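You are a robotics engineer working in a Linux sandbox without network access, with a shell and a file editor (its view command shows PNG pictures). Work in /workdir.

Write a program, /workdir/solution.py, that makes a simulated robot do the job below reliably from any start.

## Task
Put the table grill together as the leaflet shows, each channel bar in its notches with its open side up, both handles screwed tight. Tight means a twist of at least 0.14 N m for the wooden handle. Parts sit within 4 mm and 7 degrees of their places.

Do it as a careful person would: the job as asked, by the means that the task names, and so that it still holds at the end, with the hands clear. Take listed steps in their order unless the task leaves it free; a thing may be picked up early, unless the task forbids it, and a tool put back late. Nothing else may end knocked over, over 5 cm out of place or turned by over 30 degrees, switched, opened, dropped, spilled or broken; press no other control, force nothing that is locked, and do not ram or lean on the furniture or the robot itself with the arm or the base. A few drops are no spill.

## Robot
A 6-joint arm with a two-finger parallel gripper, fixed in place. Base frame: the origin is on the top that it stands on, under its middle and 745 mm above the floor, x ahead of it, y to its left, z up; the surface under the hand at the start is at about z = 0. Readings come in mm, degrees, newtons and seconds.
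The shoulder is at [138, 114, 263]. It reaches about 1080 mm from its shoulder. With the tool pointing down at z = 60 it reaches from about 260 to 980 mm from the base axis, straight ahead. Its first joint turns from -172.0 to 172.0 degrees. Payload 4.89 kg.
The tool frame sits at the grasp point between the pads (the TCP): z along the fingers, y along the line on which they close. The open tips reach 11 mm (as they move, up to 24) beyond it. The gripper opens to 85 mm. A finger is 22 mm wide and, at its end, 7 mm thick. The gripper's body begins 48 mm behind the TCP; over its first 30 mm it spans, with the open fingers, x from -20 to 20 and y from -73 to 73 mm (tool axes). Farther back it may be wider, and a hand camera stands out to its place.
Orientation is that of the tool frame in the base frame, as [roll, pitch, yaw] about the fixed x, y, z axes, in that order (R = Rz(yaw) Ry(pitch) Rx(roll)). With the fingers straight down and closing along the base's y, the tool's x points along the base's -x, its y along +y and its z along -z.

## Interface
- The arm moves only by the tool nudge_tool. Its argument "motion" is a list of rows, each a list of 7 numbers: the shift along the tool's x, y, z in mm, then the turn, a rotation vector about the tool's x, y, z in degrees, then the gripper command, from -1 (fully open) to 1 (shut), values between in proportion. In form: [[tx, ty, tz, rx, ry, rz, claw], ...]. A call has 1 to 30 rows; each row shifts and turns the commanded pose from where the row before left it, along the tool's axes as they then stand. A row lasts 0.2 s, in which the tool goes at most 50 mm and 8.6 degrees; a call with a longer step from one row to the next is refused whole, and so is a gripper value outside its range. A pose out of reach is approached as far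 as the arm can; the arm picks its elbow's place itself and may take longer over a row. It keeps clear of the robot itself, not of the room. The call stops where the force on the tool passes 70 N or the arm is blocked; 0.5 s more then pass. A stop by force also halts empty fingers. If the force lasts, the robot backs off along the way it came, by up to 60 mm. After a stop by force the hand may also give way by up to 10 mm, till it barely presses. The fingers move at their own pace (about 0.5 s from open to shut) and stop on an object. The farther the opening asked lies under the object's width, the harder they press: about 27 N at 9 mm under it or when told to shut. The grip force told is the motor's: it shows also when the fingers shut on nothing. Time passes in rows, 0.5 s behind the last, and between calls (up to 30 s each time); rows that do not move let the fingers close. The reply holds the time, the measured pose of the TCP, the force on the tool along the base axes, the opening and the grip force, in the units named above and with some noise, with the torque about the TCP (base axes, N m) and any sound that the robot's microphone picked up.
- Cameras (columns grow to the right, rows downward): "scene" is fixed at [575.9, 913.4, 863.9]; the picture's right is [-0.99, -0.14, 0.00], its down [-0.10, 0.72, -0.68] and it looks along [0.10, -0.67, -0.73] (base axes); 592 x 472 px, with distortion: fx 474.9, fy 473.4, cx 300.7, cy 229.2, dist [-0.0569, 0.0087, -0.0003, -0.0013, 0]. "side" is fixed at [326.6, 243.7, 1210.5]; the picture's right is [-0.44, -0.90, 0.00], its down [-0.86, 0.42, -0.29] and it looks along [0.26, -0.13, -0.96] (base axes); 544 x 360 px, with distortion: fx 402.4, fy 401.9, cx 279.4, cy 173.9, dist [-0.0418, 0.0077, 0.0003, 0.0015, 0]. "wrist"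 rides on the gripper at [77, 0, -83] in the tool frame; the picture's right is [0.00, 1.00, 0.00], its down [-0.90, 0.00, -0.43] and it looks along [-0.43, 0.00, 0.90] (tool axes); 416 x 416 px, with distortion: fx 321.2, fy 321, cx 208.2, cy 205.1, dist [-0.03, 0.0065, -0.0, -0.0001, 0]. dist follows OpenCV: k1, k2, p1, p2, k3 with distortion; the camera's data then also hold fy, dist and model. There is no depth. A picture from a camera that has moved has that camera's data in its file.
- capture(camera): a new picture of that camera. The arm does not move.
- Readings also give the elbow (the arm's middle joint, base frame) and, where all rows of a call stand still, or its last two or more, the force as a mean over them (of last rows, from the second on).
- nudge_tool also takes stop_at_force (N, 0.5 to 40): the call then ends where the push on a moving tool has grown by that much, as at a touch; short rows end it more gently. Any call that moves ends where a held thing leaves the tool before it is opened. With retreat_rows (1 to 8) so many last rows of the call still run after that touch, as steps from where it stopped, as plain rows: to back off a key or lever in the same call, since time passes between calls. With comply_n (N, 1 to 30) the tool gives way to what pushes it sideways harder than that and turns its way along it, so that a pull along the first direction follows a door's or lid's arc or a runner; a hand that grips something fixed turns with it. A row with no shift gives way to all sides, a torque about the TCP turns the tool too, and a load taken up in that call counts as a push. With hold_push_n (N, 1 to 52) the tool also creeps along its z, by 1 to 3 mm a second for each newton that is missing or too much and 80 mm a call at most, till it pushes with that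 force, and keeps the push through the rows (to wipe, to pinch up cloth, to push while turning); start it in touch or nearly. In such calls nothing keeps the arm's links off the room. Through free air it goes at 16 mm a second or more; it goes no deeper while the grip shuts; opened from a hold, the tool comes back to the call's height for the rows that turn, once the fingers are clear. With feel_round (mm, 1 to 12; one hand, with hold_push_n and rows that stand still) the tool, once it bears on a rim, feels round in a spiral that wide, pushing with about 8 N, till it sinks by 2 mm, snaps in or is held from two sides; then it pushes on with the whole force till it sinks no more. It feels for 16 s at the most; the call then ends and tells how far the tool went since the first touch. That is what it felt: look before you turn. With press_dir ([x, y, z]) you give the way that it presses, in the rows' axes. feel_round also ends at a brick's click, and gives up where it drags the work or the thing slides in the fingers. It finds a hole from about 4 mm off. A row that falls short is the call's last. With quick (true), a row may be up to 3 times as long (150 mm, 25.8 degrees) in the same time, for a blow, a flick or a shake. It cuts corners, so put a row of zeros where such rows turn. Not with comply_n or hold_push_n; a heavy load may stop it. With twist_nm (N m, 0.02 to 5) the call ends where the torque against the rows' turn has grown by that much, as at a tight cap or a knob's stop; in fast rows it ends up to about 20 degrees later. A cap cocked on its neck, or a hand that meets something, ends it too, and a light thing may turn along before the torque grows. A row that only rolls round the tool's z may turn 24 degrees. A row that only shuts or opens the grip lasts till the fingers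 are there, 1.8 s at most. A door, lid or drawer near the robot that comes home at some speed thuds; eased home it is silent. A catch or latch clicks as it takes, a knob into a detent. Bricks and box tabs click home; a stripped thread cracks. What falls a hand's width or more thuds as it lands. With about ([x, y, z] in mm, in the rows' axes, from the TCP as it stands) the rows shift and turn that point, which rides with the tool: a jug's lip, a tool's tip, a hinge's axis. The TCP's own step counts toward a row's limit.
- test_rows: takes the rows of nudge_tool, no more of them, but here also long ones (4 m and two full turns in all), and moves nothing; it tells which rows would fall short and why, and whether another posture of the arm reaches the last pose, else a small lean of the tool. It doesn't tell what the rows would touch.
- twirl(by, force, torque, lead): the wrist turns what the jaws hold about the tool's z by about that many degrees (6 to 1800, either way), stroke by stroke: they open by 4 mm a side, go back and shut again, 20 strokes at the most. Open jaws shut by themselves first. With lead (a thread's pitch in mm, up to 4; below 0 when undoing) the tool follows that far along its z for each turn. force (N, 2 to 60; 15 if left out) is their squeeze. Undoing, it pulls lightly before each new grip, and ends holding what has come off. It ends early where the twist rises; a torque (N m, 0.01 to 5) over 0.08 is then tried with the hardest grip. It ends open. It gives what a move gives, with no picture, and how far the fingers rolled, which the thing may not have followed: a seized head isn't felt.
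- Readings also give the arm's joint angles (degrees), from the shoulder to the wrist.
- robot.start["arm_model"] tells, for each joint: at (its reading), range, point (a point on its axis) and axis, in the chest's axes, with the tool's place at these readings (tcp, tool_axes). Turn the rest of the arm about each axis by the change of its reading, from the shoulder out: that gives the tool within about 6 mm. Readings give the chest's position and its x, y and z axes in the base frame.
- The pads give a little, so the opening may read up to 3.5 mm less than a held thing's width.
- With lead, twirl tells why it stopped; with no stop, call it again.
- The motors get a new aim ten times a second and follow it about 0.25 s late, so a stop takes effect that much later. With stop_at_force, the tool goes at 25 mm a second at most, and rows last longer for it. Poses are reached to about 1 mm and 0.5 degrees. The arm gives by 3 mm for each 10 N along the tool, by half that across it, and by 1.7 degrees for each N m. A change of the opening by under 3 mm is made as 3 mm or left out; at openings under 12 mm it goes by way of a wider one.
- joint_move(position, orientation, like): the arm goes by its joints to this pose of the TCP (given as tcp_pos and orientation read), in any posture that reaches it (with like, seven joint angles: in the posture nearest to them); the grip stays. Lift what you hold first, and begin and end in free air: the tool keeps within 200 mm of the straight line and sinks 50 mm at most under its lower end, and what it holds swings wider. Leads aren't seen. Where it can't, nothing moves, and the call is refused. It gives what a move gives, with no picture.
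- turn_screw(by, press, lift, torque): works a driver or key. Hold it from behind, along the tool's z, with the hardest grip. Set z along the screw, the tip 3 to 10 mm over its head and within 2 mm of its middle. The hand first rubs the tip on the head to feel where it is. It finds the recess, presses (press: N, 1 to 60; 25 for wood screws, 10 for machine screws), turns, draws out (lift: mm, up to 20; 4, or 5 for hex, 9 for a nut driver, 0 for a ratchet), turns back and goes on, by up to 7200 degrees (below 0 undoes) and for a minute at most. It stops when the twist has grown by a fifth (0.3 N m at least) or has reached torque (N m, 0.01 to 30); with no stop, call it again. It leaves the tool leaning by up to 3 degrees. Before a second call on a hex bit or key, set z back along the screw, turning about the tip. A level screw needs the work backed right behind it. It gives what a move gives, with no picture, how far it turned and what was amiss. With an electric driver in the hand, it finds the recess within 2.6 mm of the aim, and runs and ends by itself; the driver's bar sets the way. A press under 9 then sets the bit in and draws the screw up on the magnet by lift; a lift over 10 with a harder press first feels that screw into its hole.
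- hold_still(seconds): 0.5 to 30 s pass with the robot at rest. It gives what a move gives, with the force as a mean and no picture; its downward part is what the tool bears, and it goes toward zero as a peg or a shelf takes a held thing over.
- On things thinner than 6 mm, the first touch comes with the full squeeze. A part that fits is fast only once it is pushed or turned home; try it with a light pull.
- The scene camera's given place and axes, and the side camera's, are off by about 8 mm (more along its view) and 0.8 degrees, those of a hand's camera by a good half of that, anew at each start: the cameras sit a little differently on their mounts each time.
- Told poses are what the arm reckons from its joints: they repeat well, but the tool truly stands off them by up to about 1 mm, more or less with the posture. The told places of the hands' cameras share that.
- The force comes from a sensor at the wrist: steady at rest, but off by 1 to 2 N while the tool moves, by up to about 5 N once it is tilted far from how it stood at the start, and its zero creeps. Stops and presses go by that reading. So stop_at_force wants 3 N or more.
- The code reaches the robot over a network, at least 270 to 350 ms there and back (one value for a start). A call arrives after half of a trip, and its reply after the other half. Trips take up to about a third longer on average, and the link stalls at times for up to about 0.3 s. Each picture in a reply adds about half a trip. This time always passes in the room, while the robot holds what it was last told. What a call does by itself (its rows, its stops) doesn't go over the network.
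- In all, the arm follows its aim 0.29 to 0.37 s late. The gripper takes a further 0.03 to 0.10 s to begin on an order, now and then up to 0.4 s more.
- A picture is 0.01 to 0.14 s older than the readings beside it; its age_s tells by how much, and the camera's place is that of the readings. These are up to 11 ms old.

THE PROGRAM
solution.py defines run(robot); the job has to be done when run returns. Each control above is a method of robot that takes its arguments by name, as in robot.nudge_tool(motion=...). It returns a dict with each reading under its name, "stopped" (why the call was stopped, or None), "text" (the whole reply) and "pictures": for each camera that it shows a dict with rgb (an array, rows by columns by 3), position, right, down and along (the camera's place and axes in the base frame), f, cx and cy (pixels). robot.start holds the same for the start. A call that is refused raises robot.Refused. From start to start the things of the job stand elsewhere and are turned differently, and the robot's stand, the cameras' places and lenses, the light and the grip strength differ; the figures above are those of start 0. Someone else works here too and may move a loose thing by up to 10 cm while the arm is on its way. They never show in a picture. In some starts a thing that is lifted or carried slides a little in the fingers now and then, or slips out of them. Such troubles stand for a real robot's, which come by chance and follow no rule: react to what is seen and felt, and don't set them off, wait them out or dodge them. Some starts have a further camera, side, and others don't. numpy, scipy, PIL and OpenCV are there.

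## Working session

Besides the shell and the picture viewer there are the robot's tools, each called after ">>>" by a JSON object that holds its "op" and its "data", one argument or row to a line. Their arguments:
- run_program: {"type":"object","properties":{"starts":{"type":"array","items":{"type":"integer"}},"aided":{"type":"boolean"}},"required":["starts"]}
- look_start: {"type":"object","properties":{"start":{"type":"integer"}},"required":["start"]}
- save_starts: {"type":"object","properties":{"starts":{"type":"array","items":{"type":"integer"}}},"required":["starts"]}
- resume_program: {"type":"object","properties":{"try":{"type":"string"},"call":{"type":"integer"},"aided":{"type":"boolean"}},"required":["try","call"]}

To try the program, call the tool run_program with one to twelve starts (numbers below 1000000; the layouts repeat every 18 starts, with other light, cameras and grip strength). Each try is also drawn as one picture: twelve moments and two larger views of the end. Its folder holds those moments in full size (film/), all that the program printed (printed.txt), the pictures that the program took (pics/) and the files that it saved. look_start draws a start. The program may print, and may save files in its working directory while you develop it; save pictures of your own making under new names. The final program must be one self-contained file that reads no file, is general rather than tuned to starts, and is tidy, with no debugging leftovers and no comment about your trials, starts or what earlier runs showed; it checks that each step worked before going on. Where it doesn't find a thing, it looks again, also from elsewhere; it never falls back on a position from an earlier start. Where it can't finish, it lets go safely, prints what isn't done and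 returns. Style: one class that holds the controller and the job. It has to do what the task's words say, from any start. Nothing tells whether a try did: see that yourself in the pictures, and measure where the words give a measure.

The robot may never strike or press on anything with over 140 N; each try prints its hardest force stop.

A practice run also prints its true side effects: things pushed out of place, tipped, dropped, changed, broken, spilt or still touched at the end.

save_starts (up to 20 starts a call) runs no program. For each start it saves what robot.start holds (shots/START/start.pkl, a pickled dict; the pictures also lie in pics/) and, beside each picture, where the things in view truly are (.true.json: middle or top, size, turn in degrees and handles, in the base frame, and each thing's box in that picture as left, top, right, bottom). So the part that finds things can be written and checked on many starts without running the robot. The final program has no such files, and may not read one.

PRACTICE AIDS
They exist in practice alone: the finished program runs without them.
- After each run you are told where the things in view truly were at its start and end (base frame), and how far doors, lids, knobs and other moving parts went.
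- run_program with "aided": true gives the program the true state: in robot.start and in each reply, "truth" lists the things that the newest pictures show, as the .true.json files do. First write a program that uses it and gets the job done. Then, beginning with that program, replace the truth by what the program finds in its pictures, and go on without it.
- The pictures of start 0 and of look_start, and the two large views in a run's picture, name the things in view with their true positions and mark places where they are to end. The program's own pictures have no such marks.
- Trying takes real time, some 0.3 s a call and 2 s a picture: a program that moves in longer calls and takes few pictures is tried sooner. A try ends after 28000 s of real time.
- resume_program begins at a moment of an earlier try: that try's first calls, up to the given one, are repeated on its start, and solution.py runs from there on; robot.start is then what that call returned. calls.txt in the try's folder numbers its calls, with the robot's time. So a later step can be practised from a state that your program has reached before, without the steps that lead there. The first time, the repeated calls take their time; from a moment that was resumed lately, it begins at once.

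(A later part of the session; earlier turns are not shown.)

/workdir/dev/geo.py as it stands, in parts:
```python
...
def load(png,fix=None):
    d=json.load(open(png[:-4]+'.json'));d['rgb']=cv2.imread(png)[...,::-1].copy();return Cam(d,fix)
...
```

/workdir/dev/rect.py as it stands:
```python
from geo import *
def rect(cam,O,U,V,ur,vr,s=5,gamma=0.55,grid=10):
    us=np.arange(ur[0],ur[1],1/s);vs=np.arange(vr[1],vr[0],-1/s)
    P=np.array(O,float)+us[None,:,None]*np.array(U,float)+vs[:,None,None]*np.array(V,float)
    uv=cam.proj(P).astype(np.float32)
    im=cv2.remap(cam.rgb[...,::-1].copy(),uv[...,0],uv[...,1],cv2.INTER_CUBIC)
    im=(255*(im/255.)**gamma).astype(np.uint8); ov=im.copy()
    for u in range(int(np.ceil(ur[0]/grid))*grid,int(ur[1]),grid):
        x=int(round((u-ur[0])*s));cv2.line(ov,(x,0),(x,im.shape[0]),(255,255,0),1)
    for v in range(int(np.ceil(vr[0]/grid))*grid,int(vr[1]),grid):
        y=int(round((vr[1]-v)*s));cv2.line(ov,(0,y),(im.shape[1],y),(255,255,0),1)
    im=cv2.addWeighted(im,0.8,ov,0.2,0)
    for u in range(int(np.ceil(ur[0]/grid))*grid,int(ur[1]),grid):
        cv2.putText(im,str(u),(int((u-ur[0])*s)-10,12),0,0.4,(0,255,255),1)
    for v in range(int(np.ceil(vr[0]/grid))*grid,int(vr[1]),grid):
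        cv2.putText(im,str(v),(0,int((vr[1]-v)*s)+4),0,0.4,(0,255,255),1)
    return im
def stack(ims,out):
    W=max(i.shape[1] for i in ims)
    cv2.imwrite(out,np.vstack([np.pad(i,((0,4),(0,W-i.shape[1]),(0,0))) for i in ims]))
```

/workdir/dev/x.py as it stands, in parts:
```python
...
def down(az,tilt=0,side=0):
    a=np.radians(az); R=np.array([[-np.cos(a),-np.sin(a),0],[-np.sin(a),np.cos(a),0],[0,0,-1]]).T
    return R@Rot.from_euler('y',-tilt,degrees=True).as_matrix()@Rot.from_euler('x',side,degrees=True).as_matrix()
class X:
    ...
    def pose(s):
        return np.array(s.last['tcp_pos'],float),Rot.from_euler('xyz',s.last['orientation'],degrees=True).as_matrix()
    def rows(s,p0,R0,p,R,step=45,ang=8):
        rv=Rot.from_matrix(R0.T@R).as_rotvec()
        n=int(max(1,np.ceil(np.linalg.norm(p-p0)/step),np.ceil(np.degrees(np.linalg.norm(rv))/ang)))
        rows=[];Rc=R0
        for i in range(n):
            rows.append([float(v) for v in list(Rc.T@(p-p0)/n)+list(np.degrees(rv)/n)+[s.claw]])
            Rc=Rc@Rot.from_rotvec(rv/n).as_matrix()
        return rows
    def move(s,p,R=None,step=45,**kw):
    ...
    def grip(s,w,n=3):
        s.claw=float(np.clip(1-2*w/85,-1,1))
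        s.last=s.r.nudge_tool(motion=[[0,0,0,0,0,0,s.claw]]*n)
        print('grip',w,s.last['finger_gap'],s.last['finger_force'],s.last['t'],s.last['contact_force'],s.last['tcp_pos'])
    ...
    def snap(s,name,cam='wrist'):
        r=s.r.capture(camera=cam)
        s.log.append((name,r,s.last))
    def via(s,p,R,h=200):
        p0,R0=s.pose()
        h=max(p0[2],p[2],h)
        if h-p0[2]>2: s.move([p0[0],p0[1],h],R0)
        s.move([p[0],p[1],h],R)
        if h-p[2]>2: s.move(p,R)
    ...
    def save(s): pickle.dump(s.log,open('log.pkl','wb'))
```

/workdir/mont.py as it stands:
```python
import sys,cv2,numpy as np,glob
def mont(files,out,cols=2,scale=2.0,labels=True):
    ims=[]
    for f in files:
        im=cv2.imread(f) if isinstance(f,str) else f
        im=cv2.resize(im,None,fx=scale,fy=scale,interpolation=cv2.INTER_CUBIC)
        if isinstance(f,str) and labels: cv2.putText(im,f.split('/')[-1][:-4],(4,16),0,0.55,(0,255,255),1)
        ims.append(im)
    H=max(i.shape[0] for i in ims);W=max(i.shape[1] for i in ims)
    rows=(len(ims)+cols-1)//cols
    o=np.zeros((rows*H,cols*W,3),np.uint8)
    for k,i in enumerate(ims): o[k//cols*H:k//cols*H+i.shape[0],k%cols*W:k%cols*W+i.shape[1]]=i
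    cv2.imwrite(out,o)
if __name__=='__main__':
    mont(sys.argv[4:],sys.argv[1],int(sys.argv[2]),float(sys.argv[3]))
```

View /workdir/v/a.png

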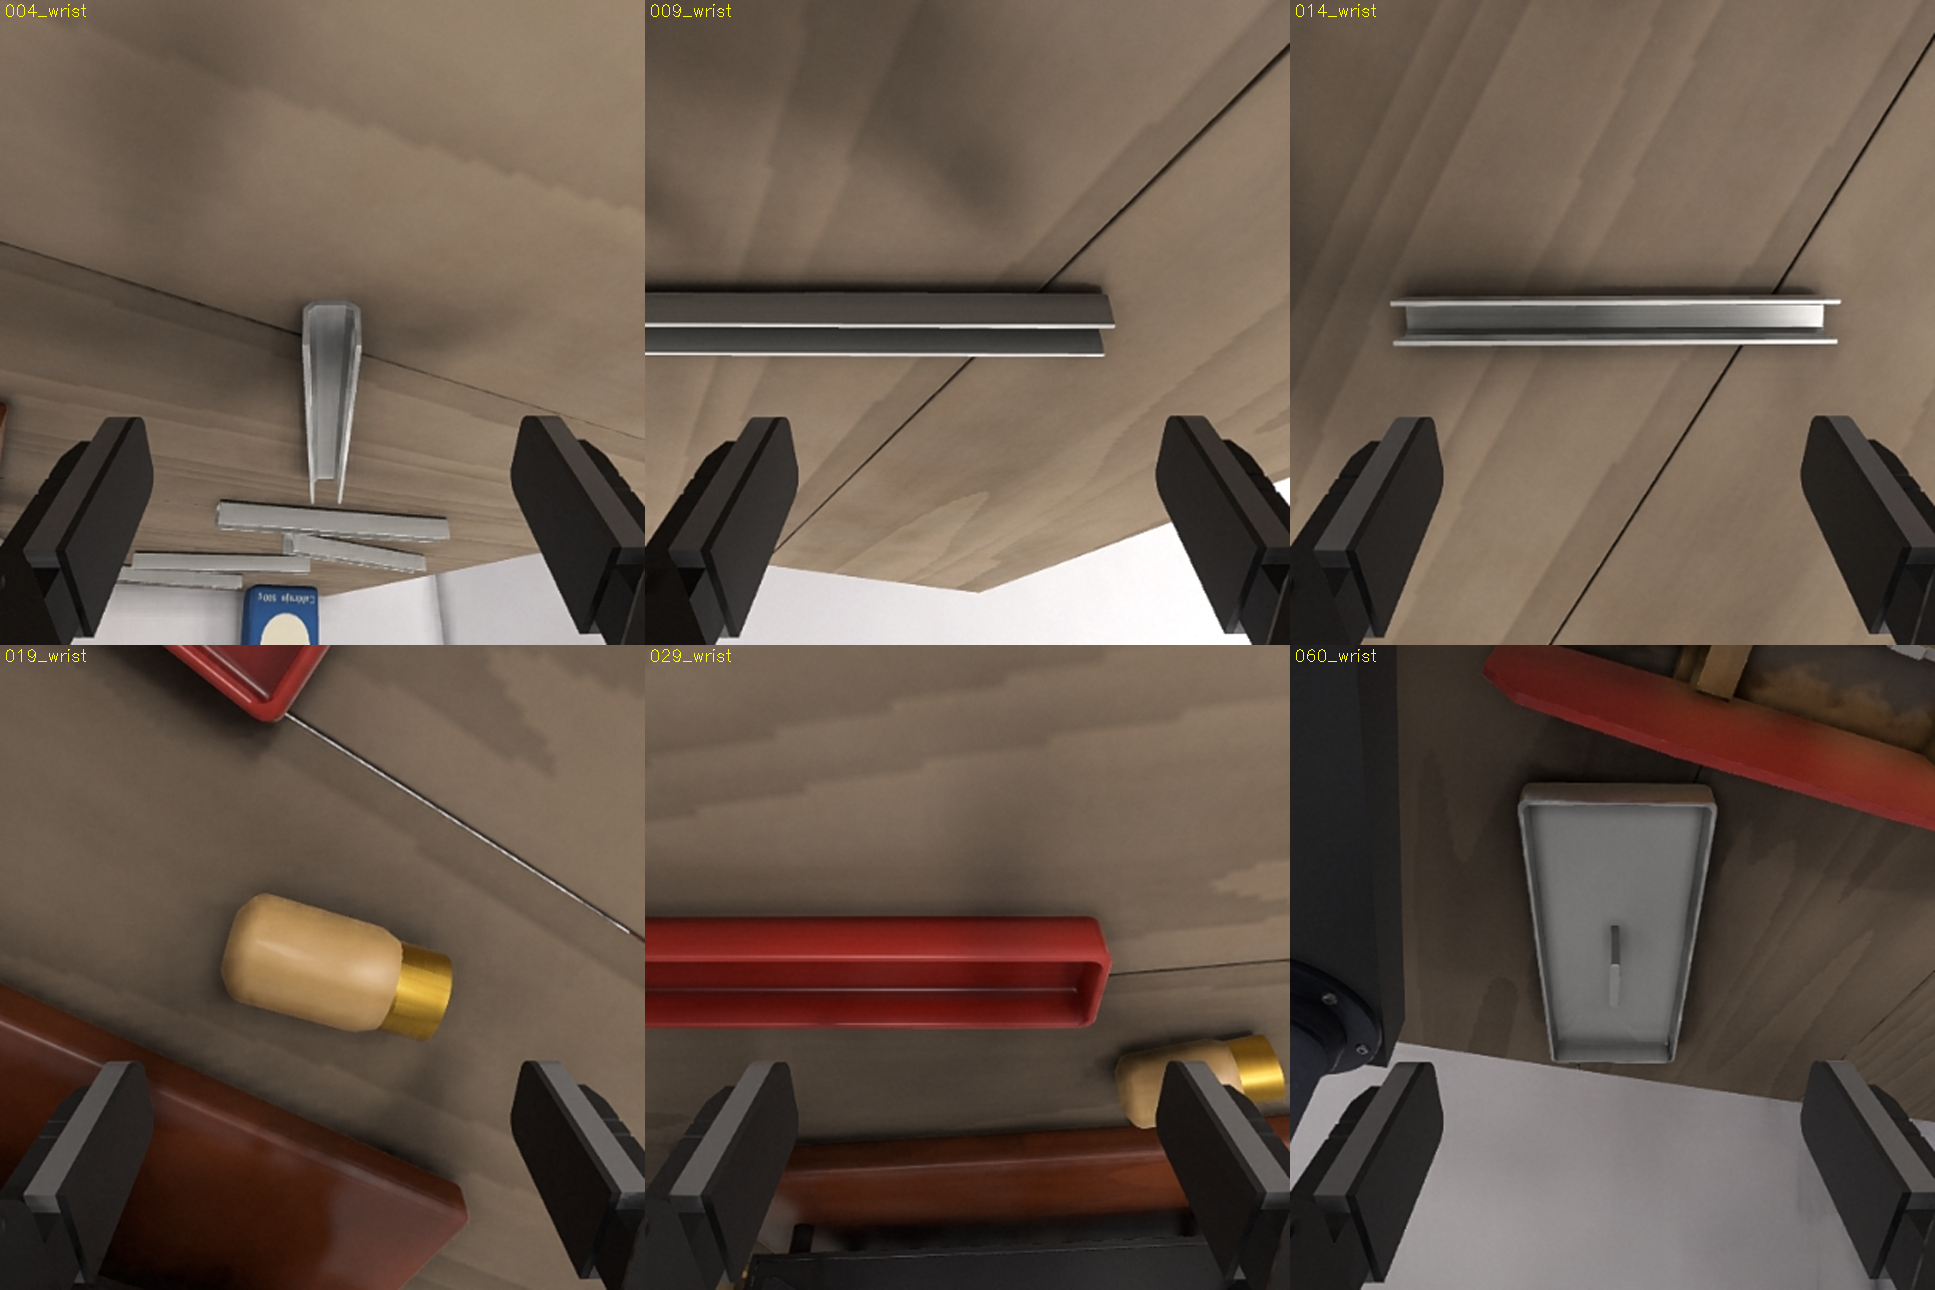

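View /workdir/v/b.png

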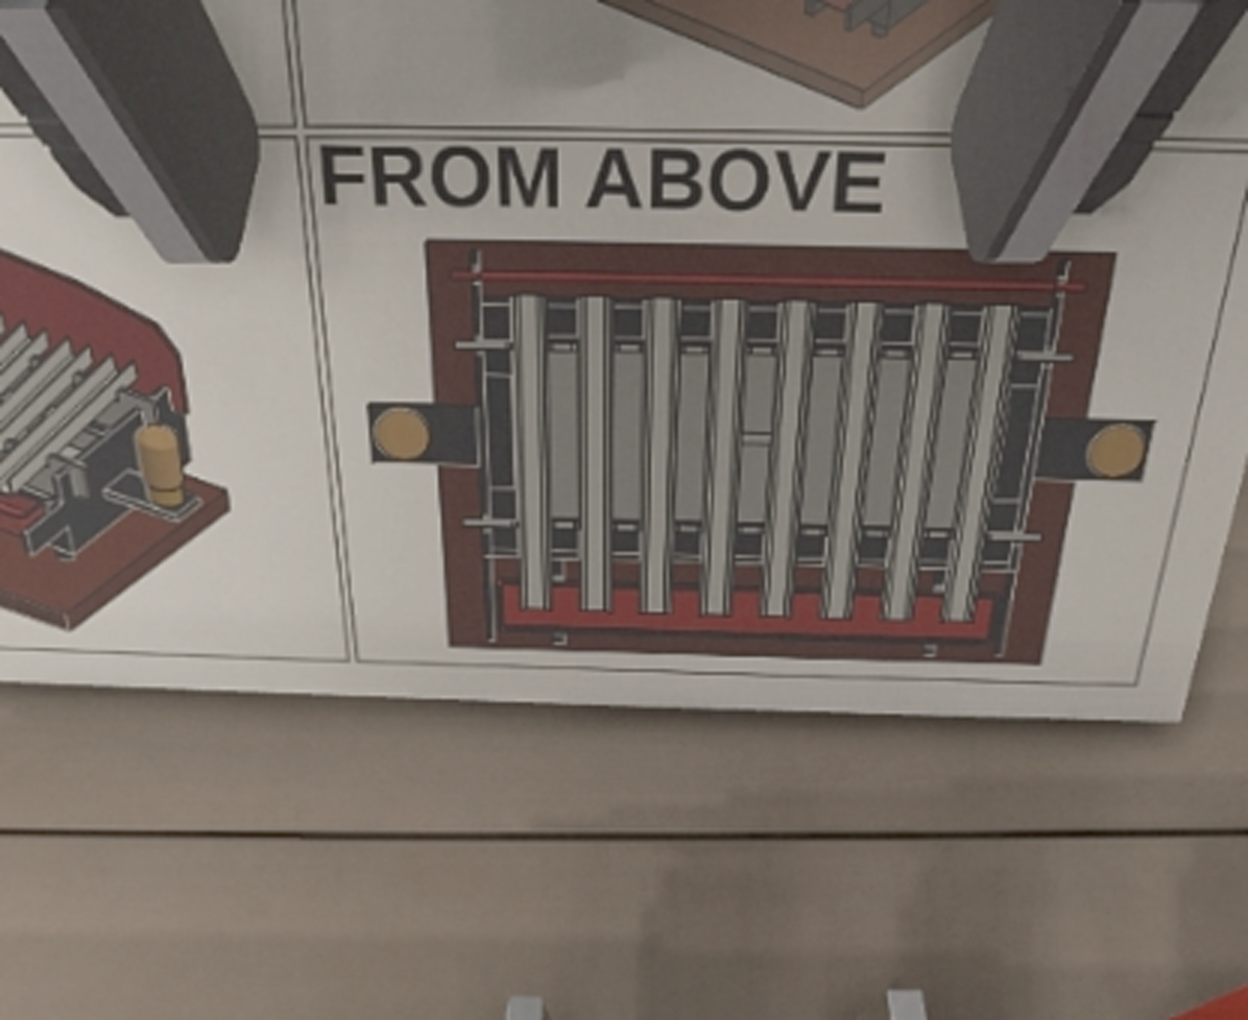

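```bash
cd /workdir/dev; cat > m4.py <<'E'
from rect import *
fix=np.load('fix1.npy')
D={int(f.split('/')[-1][:3]):load(f,fix) for f in glob.glob('../runs/006_start1/pics/*wrist.png')}
C={int(f.split('/')[-1][:3]):load(f,fix) for f in glob.glob('../runs/004_start1/pics/*wrist.png')}
c=D[54]
q=np.array([(426,240),(1116,253),(1041,663),(449,646)],float)
uv=np.c_[415-((q[:,0]+.5)/3-.5),415-((q[:,1]+.5)/3-.5+60)]
n=cv2.undistortPoints(uv.reshape(-1,1,2),c.K,c.dist).reshape(-1,2)
H=cv2.getPerspectiveTransform(np.float32([(-159,110),(159,110),(159,-110),(-159,-110)]),np.float32(n))
class HC:
    rgb=c.rgb
    def proj(s,P):
        h=np.concatenate([P[...,:2],np.ones_like(P[...,:1])],-1)@H.T
        h=h/h[...,2:]
        return c.proj(c.p+h@c.R.T)
stack([rect(HC(),[0,0,0],[1,0,0],[0,1,0],(-200,200),(-120,120),4.6)],'../v/a.png')
a=np.radians(13);U=np.array([np.cos(a),np.sin(a),0]);N=np.array([-U[1],U[0],0])
i1=rect(D[19],[474,-166,14],U,N,(-40,40),(-25,25),8,gamma=1,grid=5)
a=np.radians(30);U2=np.array([np.cos(a),np.sin(a),0]);u=np.array([np.cos(np.radians(-60)),np.sin(np.radians(-60)),0])
i2=rect(D[4],np.array([683,-171,0])-85*u,U2,[0,0,1],(-20,20),(-10,30),10,gamma=1,grid=5)
a=np.radians(15);U=np.array([np.cos(a),np.sin(a),0]);N=np.array([-U[1],U[0],0])
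i3=rect(C[54],[-88,-335,0],U,[0,0,1],(-60,60),(-15,65),5)
i4=rect(D[60],[-88,-335,14],U,N,(-130,130),(-65,65),3.5)
i5=rect(C[54],[-88,-335,14],U,N,(-130,130),(-65,65),3.5)
stack([np.hstack([i1,i2,i3]),np.hstack([i4,i5])],'../v/b.png')
E
python3 m4.py
```

```text
(no output)
```

View /workdir/v/a.png

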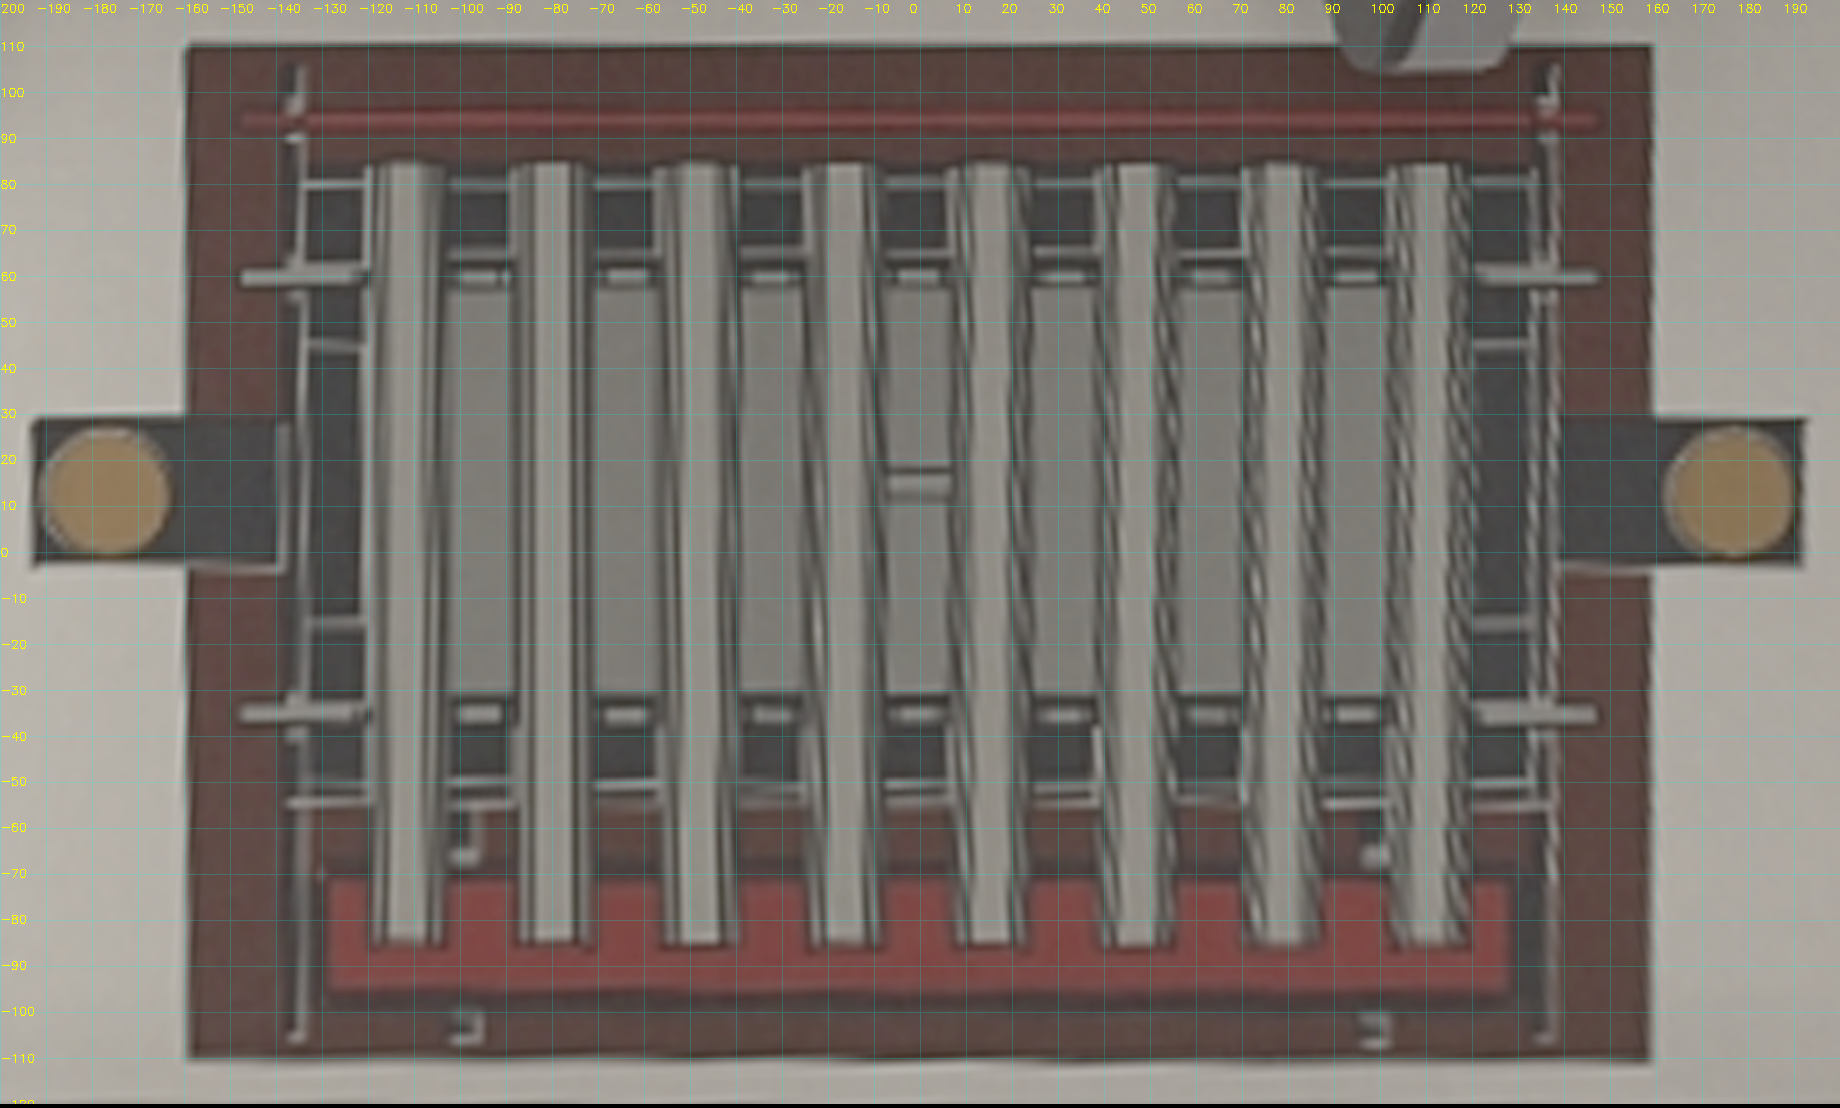

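View /workdir/v/b.png

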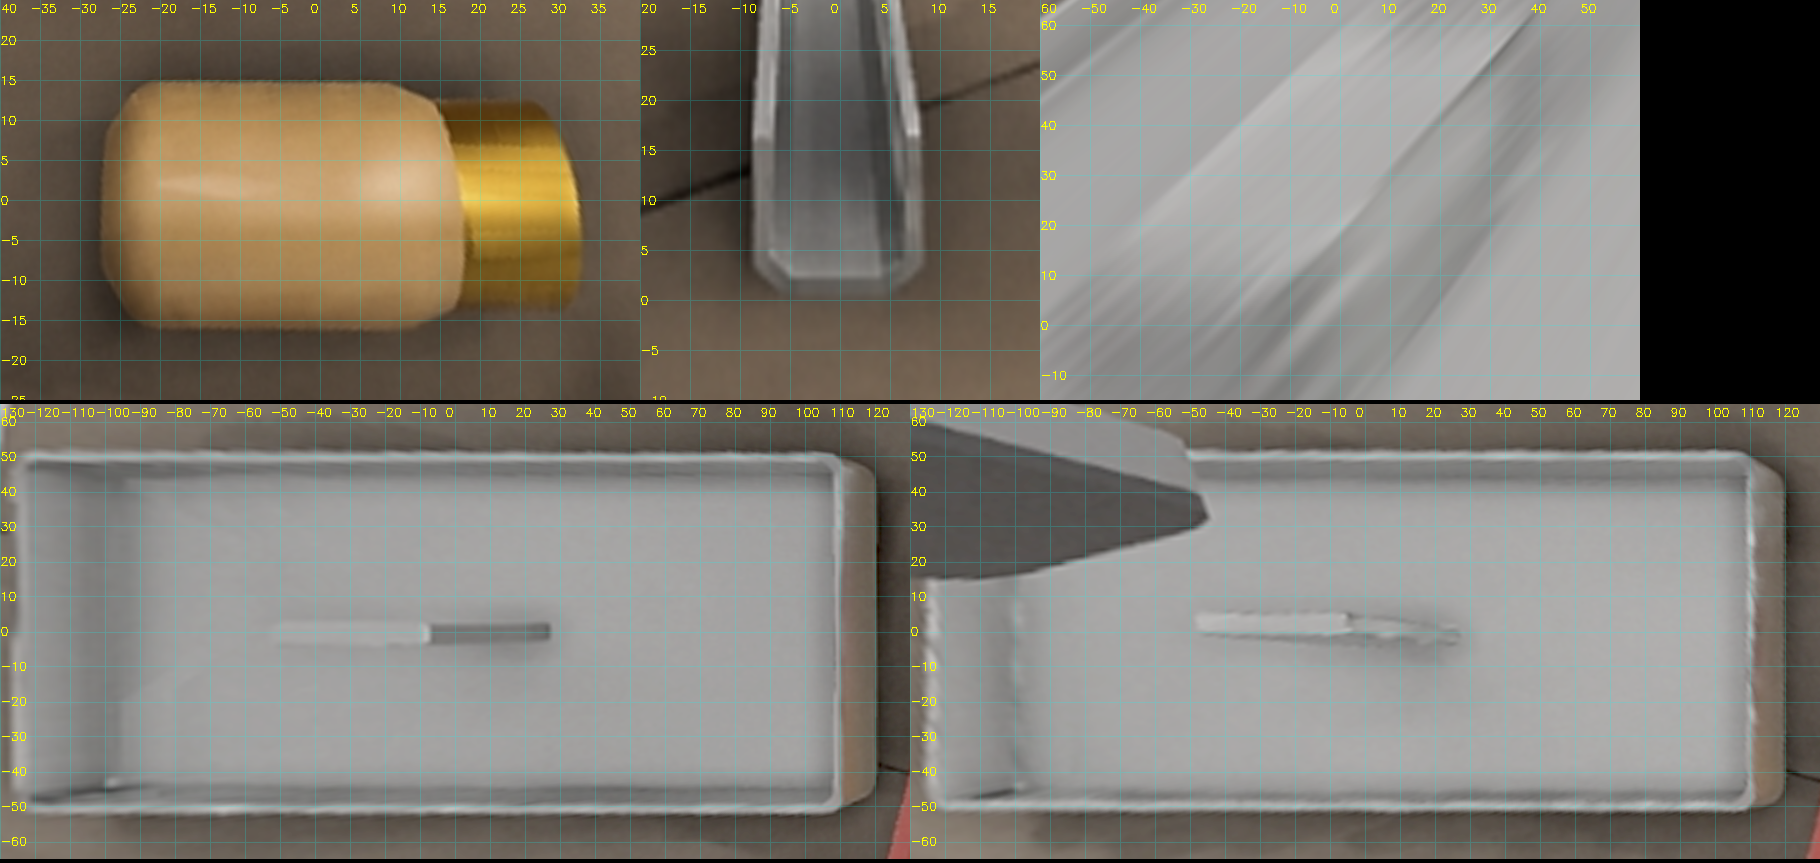

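```bash
cd /workdir/dev; cat > e3.py <<'E'
def run(robot):
    x=X(robot)
    def show(tag,r=None):
        r=r or x.last
        print(tag,{k:r[k] for k in r if k not in('text','truth','pictures','elbow','chest position','chest axes')})
    # dead reckoning test
    p,R=x.pose()
    for tgt,az in (([500,-200,250],-30),([600,-100,200],20),([450,-250,300],-60),([560,-60,120],0),([560,-60,120],0),([561,-60,120],0),([561,-60.5,120],0),([561,-60.5,120],0.3),([561,-60.5,119],0.3)):
        tgt=np.array(tgt,float);Rt=down(az)
        x.last=robot.nudge_tool(motion=x.rows(p,R,tgt,Rt)); p,R=tgt,Rt
        q,Q=x.pose();print('dr',np.round(q-p,1),np.round(np.degrees(Rot.from_matrix(Q@R.T).as_rotvec()),2),end=' ')
        x.last=robot.hold_still(seconds=0.5)
        q,Q=x.pose();print('still',np.round(q-p,1),np.round(np.degrees(Rot.from_matrix(Q@R.T).as_rotvec()),2))
    for w in (85,50,30,4):
        x.move([560,-60,32],down(0)); x.grip(w,1)
        x.move([560,-60,5],step=2,stop_at_force=4); show(f'touch{w}')
    x.move([560,-60,150],down(0)); x.grip(48,1)
    # handle: tool points towards the ferrule, camera low by 30
    c=np.array([474,-166,14.]);a=np.array([np.cos(np.radians(13)),np.sin(np.radians(13)),0])
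    R=down(13,30); g=c-7*a
    p=g-R[:,2]*11.5
    x.via(p-R[:,2]*50,R,150); x.snap('pre')
    x.move(p,R,step=10,stop_at_force=8); x.grip(0,1); x.snap('held')
    x.move(p+[0,0,120]); 
    H=np.array([np.cross([0,0,1],-a)*0+[0,0,1.],np.cross(-a,[0,0,1.]),-a]).T
    R2=down(150,-60); g2=np.array([600,-40,34.]); p2=g2-R2[:,2]*11.5
    print('axis after',R2@R.T@(-a))
    x.move([520,-120,200],down(80,0))
    x.move(p2+[0,0,100],R2); x.move(p2+[0,0,10]); x.snap('stand')
    x.move(p2-[0,0,5],step=2,stop_at_force=4); show('stood')
    x.grip(50,1); x.move(x.pose()[0]-R2[:,2]*50,step=15); x.snap('left')
    x.move([600,-40,150],down(60)); x.move([600,-40,85],down(0)); x.snap('top')
    x.move([600,-40,44],step=10,stop_at_force=8); x.grip(0,1); x.snap('held2')
    x.via(np.array([578,-343,75+44+10.]),down(0),180); x.snap('over')
    x.move([578,-343,100],step=1,stop_at_force=4); show('onstud'); x.snap('on')
    x.last=robot.nudge_tool(motion=[[0,0,0,0,0,0,1]]*5,hold_push_n=8,feel_round=3); show('feel')
    x.save()
    for i in range(3):
        x.last=robot.twirl(by=720,force=15,torque=0.25,lead=1.25); show('twirl'); print(x.last['text'][:400])
        if x.last['stopped']: break
    x.snap('end'); x.claw=-1
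    x.move(x.pose()[0]+[0,0,100])
    x.save()
E
cat x.py e3.py > ../solution.py
```

```text
(no output)
```

>>> {"op": "run_program", "data": {
  "starts": [1],
  "aided": true
}}

```text
start 1: the program ran to its end; ended at 187 s after 64 calls; force stops 0; side effects: none; picture: runs/007_start1/film.png
truly, at the start (base frame, mm): table grill firebox middle [400.0, -330.0, 51.0], turned -180.0 degrees; ember pan middle [-88.0, -335.0, 21.0], turned -165.0 degrees; grease gutter middle [304.0, -92.0, 9.0], turned -7.0 degrees; notched rail middle [162.0, -390.0, 26.0], turned -89.0 degrees; notched rail middle [120.0, -390.0, 26.0], turned -89.0 degrees; wind shield middle [78.0, -391.0, 49.0], turned -89.0 degrees; channel bar middle [683.0, -171.0, 8.0], turned -150.0 degrees; channel bar middle [774.0, -310.0, 8.0], turned -79.0 degrees; channel bar middle [857.0, -404.0, 8.0], turned -102.0 degrees; channel bar middle [746.0, -626.0, 8.0], turned 89.0 degrees; channel bar middle [625.0, -476.0, 8.0], turned 1.0 degrees; channel bar middle [764.0, -507.0, 8.0], turned -68.0 degrees; channel bar middle [393.0, -528.0, 8.0], turned 82.0 degrees; channel bar middle [568.0, -555.0, 8.0], turned -165.0 degrees; wooden handle middle [474.0, -166.0, 14.0], turned -167.0 degrees; wooden handle middle [324.0, -474.0, 14.0], turned 172.0 degrees
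truly, at the end (base frame, mm): table grill firebox middle [400.0, -330.0, 51.0], turned -180.0 degrees; ember pan middle [-88.0, -335.0, 21.0], turned -165.0 degrees; grease gutter middle [304.0, -92.0, 9.0], turned -7.0 degrees; notched rail middle [162.0, -390.0, 26.0], turned -89.0 degrees; notched rail middle [120.0, -390.0, 26.0], turned -89.0 degrees; wind shield middle [78.0, -391.0, 49.0], turned -89.0 degrees; channel bar middle [683.0, -171.0, 8.0], turned -150.0 degrees; channel bar middle [774.0, -310.0, 8.0], turned -79.0 degrees; channel bar middle [857.0, -404.0, 8.0], turned -102.0 degrees; channel bar middle [746.0, -626.0, 8.0], turned 89.0 degrees; channel bar middle [625.0, -476.0, 8.0], turned 1.0 degrees; channel bar middle [764.0, -507.0, 8.0], turned -68.0 degrees; channel bar middle [393.0, -528.0, 8.0], turned 82.0 degrees; channel bar middle [568.0, -555.0, 8.0], turned -165.0 degrees; wooden handle middle [578.0, -342.0, 93.0], turned 155.0 degrees; wooden handle middle [324.0, -474.0, 14.0], turned 172.0 degrees
ped in row 13': "the force on the tool changed by as much as was asked; the commanded pose now lies on the row's line, as far along as the tool got"}
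feel {'stopped': 'stopped in row 5: it sank and bears again, or is held from two sides; the commanded pose is now the measured one', 't': 104.5, 'tcp_pos': [577.3, -343.2, 114.2], 'orientation': [179.5, 0.5, 179.8], 'contact_force': [0.7, 0.3, 1.1], 'mean force': [-0.71, -0.38, 7.17], 'moment': [0.02, 0.01, -0.01], 'finger_gap': 27.5, 'finger_force': 30.8, 'joint angles': [-46.3, 31.3, 0.0, 102.2, 133.5, 89.3, -46.1], "joints allow a turn about the tool's z of": [220.0, -130.0], 'the tool went since the first touch': [-0.4, -0.2, -0.2], 'stopped in row 5': 'it sank and bears again, or is held from two sides; the commanded pose is now the measured one'}
twirl {'stopped': None, 't': 147.2, 'tcp_pos': [578.0, -342.4, 111.9], 'orientation': [179.3, -0.7, 0.0], 'contact_force': [0.1, -0.5, 0.1], 'mean force': [0.11, -0.41, 0.03], 'moment': [0.08, 0.0, 0.0], 'finger_gap': 41.2, 'finger_force': 0.1, 'joint angles': [-45.9, 31.4, 0.0, 102.9, 135.3, 89.9, 134.0], 'fingers rolled': 720.0, 'strokes': 5}
t: 147.2
tcp_pos: [578.0, -342.4, 111.9]
orientation: [179.3, -0.7, 0.0]
contact_force: [0.1, -0.5, 0.1]
mean force: [0.11, -0.41, 0.03]
moment: [0.08, 0.0, 0.0]
finger_gap: 41.2
finger_force: 0.1
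joint angles: [-45.9, 31.4, 0.0, 102.9, 135.3, 89.9, 134.0]
elbow: [218.8, -154.1, 625.9]
chest position: [0.0, -0.1, 263.1]
chest axes: [[1.0, 0.0, 0.0], [0.0, 1.0, 0.0], [0.0, 0.0, 1.0]]
fingers rolled
twirl {'stopped': 'the twist at the wrist rose to the torque asked for', 't': 184.5, 'tcp_pos': [577.7, -342.2, 111.0], 'orientation': [179.2, 0.0, 46.3], 'contact_force': [0.5, -0.2, -0.1], 'mean force': [0.45, -0.2, 0.06], 'moment': [0.03, 0.08, 0.0], 'finger_gap': 41.2, 'finger_force': 0.0, 'joint angles': [-46.0, 31.5, 0.0, 102.8, 135.1, 89.9, 87.7], 'fingers rolled': 326.0, 'strokes': 4}
t: 184.5
tcp_pos: [577.7, -342.2, 111.0]
orientation: [179.2, 0.0, 46.3]
contact_force: [0.5, -0.2, -0.1]
mean force: [0.45, -0.2, 0.06]
moment: [0.03, 0.08, 0.0]
finger_gap: 41.2
finger_force: 0.0
joint angles: [-46.0, 31.5, 0.0, 102.8, 135.1, 89.9, 87.7]
elbow: [219.0, -155.1, 624.9]
chest position: [0.0, -0.1, 263.1]
chest axes: [[1.0, 0.0, 0.0], [0.0, 1.0, 0.0], [0.0, 0.0, 1.0]]
fingers rolled
move [ 577.7 -342.2  211. ] err [ 0.3 -0.1  0.3] [0. 0. 0.] None 186.5 [-46.0, 23.1, 0.0, 98.0, 121.9, 89.9, 87.7] F [0.2, -0.2, -0.8] gap 85.3
```

```bash
cd /workdir; R=$(ls -d runs/*_start1 | tail -1); grep -v '^move' $R/printed.txt | cut -c1-420 | head -24; F=($(ls $R/pics/*wrist.png | tail -n +2)); python3 mont.py v/a.png 5 0.9 ${F[@]}
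```

```text
dr [-0.3  0.1 -0.1] [-0.05 -0.09 -0.  ] still [-0.4  0.   0.1] [-0.01 -0.22  0.1 ]
dr [ 0.6 -0.2  0.6] [-0.26  0.12 -0.1 ] still [ 0.5 -0.3  0.6] [-0.13  0.06 -0.1 ]
dr [0.  0.  0.3] [ 0.27 -0.07 -0.2 ] still [0.3 0.  0.2] [ 0.22  0.01 -0.1 ]
dr [ 0.  -0.1  0.9] [ 0.2  0.1 -0.1] still [ 0.  -0.4  0.9] [ 0.3 -0.  -0.2]
dr [ 0.  -0.4  0.9] [ 0.3 -0.  -0.2] still [ 0.  -0.4  0.9] [ 0.3 -0.  -0.2]
dr [ 0.4 -0.5  0.8] [ 0.3 -0.  -0.2] still [ 0.4 -0.5  0.8] [ 0.3 -0.  -0.2]
dr [0.4 0.  0.8] [ 0.3 -0.  -0.2] still [0.4 0.  0.8] [ 0.3 -0.  -0.2]
dr [-0.5 -0.6  0.9] [0.3 0.  0. ] still [-0.4 -0.6  0.8] [0.3 0.  0. ]
dr [-0.3 -0.5  0.5] [0.3 0.  0. ] still [-0.3 -0.5  0.5] [0.3 0.  0. ]
grip 85 85.3 0.1 29.7 [-0.2, -0.2, 0.5] [560.2, -60.3, 31.8]
    "t: 33.3\ntcp_pos: [560.2, -60.5, 11.3]\norientation: [-179.7, -0.1, 179.8]\ncontact_force: [0.1, -0.4, 1.1]\nmoment: [0.07, 0.01, -0.01]\nfinger_gap: 85.3\nfinger_force: 0.2\njoint angles: [-22.2, 33.9, 0.0, 123.8, 157.8, 90.3, -22.0]\nelbow: [282.0, -82.8, 616.0]\njoints allow a turn about the tool's z of: "
touch85 {'stopped': "stopped in row 14: the force on the tool changed by as much as was asked; the commanded pose now lies on the row's line, as far along as the tool got", 't': 33.3, 'tcp_pos': [560.2, -60.5, 11.3], 'orientation': [-179.7, -0.1, 179.8], 'contact_force': [0.1, -0.4, 1.1], 'moment': [0.07, 0.01, -0.01], 'finger_gap': 85.3, 'finger_force': 0.2, 'joint angles': [-22.2, 33.9, 0.0, 123.8, 157.8, 90.3, -22
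grip 50 49.9 0.1 35.8 [0.0, 0.1, -0.2] [559.8, -60.1, 31.7]
    "t: 38.2\ntcp_pos: [560.0, -60.1, 20.8]\norientation: [-180.0, 0.3, -179.7]\ncontact_force: [0.6, -0.2, 1.1]\nmoment: [0.07, 0.06, 0.0]\nfinger_gap: 50.5\nfinger_force: 0.4\njoint angles: [-22.3, 32.4, 0.0, 124.1, 156.8, 89.9, -22.6]\nelbow: [272.9, -80.0, 622.0]\njoints allow a turn about the tool's z of: [1"
touch50 {'stopped': "stopped in row 8: the force on the tool changed by as much as was asked; the commanded pose now lies on the row's line, as far along as the tool got", 't': 38.2, 'tcp_pos': [560.0, -60.1, 20.8], 'orientation': [-180.0, 0.3, -179.7], 'contact_force': [0.6, -0.2, 1.1], 'moment': [0.07, 0.06, 0.0], 'finger_gap': 50.5, 'finger_force': 0.4, 'joint angles': [-22.3, 32.4, 0.0, 124.1, 156.8, 89.9, -22.6]
grip 30 29.9 0.0 40.8 [0.1, -0.1, -0.7] [560.2, -59.7, 31.8]
    "t: 43.0\ntcp_pos: [560.1, -59.6, 23.5]\norientation: [-180.0, -0.4, 179.8]\ncontact_force: [0.3, 0.0, 1.2]\nmoment: [0.02, 0.02, 0.0]\nfinger_gap: 29.9\nfinger_force: 0.0\njoint angles: [-22.2, 32.0, 0.0, 123.6, 155.3, 90.1, -22.0]\nelbow: [270.9, -79.3, 623.1]\njoints allow a turn about the tool's z of: [19"
touch30 {'stopped': "stopped in row 7: the force on the tool changed by as much as was asked; the commanded pose now lies on the row's line, as far along as the tool got", 't': 43.0, 'tcp_pos': [560.1, -59.6, 23.5], 'orientation': [-180.0, -0.4, 179.8], 'contact_force': [0.3, 0.0, 1.2], 'moment': [0.02, 0.02, 0.0], 'finger_gap': 29.9, 'finger_force': 0.0, 'joint angles': [-22.2, 32.0, 0.0, 123.6, 155.3, 90.1, -22.0],
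grip 4 4.3 0.1 45.5 [0.0, -0.6, -0.4] [559.7, -59.7, 31.6]
    "t: 47.6\ntcp_pos: [560.2, -59.9, 24.3]\norientation: [180.0, 0.3, -179.7]\ncontact_force: [0.0, 0.3, 1.0]\nmoment: [-0.01, -0.01, 0.0]\nfinger_gap: 4.3\nfinger_force: 0.0\njoint angles: [-22.3, 31.9, 0.0, 124.1, 156.3, 89.9, -22.6]\nelbow: [270.9, -79.0, 624.2]\njoints allow a turn about the tool's z of: [19"
touch4 {'stopped': "stopped in row 7: the force on the tool changed by as much as was asked; the commanded pose now lies on the row's line, as far along as the tool got", 't': 47.6, 'tcp_pos': [560.2, -59.9, 24.3], 'orientation': [180.0, 0.3, -179.7], 'contact_force': [0.0, 0.3, 1.0], 'moment': [-0.01, -0.01, 0.0], 'finger_gap': 4.3, 'finger_force': 0.0, 'joint angles': [-22.3, 31.9, 0.0, 124.1, 156.3, 89.9, -22.6], 
grip 48 48.4 0.1 50.7 [0.1, -0.2, -0.4] [559.9, -59.8, 149.9]
grip 0 27.5 30.9 59.6 [0.1, 0.1, 6.2] [460.9, -168.3, 26.1]
axis after [ 1.94858068e-16 -9.64732456e-17  1.00000000e+00]
```

View /workdir/v/a.png

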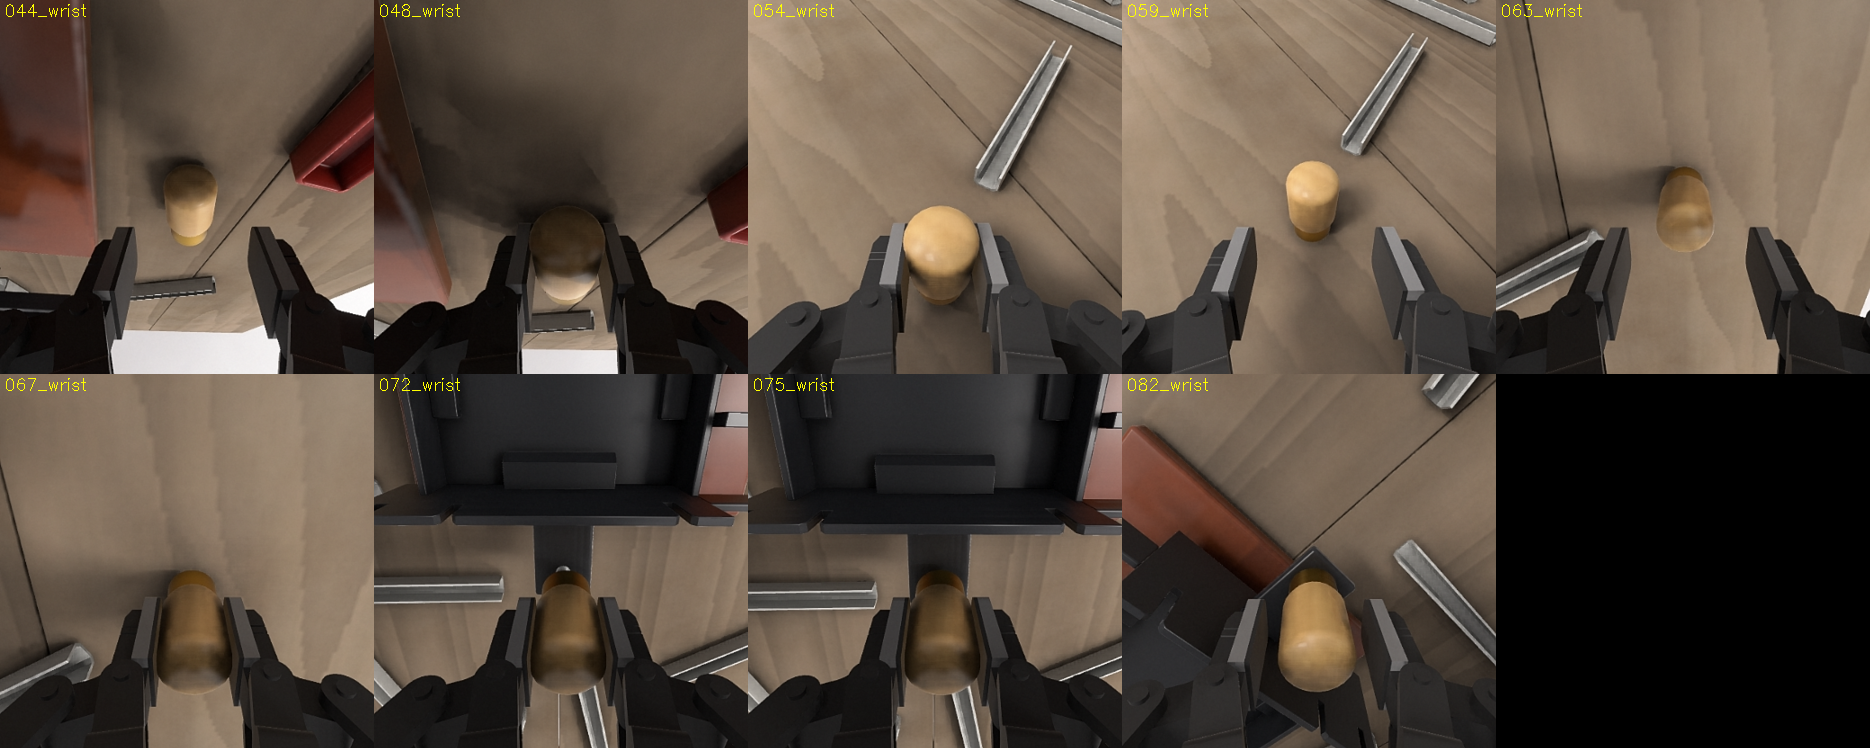

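```bash
cd /workdir/dev; cat > e4.py <<'E'
def run(robot):
    x=X(robot)
    p,R=x.pose(); st={'p':p,'R':R}
    def mv(p,R=None,step=45,**kw):
        p=np.array(p,float); R=st['R'] if R is None else R
        rows=x.rows(st['p'],st['R'],p,R,step)
        for i in range(0,len(rows),30): x.last=robot.nudge_tool(motion=rows[i:i+30],**kw)
        q,Q=x.pose()
        print('mv',p.round(1),(q-p).round(1),x.last['contact_force'],x.last['moment'],x.last['finger_gap'],(x.last['stopped'] or '')[:60],x.last.get('sound',''))
        if x.last['stopped']:
            d=p-st['p'];d/=np.linalg.norm(d);p=st['p']+d*(d@(q-st['p']))
        st['p'],st['R']=p,R
    def weigh():
        r=robot.hold_still(seconds=0.5);print('weigh',r['mean force'],r['moment'])
    def tr():
        r=robot.capture(camera='scene'); print([(t['name'][-6:],t['centre'],t['yaw'],t['tilt']) for t in r['truth'] if 'bar' not in t['name'] and 'handle' not in t['name']])
    c=robot.start['pictures']['scene']; P=np.array(c['position'])+np.array(c['along'])*430+[0,0,-20]
    print(P)
    mv(P,down(37,40))
    for w in (16,45): x.grip(w,1); x.snap('hand','scene')
    mv(P,down(-53,0,-40)); x.snap('hand','scene')
    mv([450,-200,250],down(-7)); weigh()
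    # gutter
    x.grip(50,1); mv([304,-92,65]); x.snap('pre'); mv([304,-92,27],step=8,stop_at_force=8); x.grip(0,1); mv([304,-92,160]); weigh(); x.snap('held')
    mv([400,-247,160],down(0)); mv([400,-247,67.5+27+20]); x.snap('over'); mv([400,-247,67.5+27-3],step=1.5,stop_at_force=5); x.snap('in'); x.grip(42,1); mv([400,-247,200]); x.snap('done'); tr()
    for X0,y in ((162,35),(120,-60)):
        x.grip(16,1); mv([X0,-390,200],down(-89)); mv([X0,-390,85]); x.snap('pre'); mv([X0,-390,9+14+24.3],step=3,stop_at_force=8); x.snap('at'); x.grip(0,1); mv([X0,-390,200],step=20); weigh(); x.snap('held')
        zb=71.5 if y>0 else 76
        mv([400,-330+y,200],down(0)); mv([400,-330+y,zb+38.3+35]); x.snap('over'); mv([400,-330+y,zb+38.3-3],step=1.5,stop_at_force=5); x.snap('in'); x.grip(14,1); mv([400,-330+y,200]); x.snap('done'); tr()
    x.grip(16,1); mv([78,-391,220],down(-89)); mv([78,-391,130]); x.snap('pre'); mv([78,-391,9+50+24.3],step=5,stop_at_force=8); x.grip(0,1); mv([78,-391,240],step=20); weigh(); x.snap('held')
    mv([400,-424,240],down(0)); mv([400,-424,76+74.3+35]); x.snap('over'); mv([400,-424,76+74.3-3],step=1.5,stop_at_force=5); x.snap('in'); x.grip(14,1); mv([400,-424,240]); x.snap('done'); tr()
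    for i,(c,a) in enumerate((([683,-171],-60),([774,-310],11))):
        u=np.array([np.cos(np.radians(a)),np.sin(np.radians(a)),0]); g=np.array(c+[29.])-15*u
        x.grip(32,1); mv(g+[0,0,170],down(a)); mv(g+[0,0,35]); x.snap('pre'); mv(g,step=8,stop_at_force=8); x.grip(0,1); mv(g+[0,0,170]); weigh(); x.snap('held')
        X0=400+112-32*i
        mv([X0,-315,200],down(-90,-2.7)); mv([X0,-315,96.5+29+20]); x.snap('over'); mv([X0,-315,96.5+29-4],step=1.5,stop_at_force=5); x.snap('in'); x.grip(22,1); mv([X0,-315,200],step=15); x.snap('done')
    x.save()
E
cat x.py e4.py > ../solution.py
```

```text
(no output)
```

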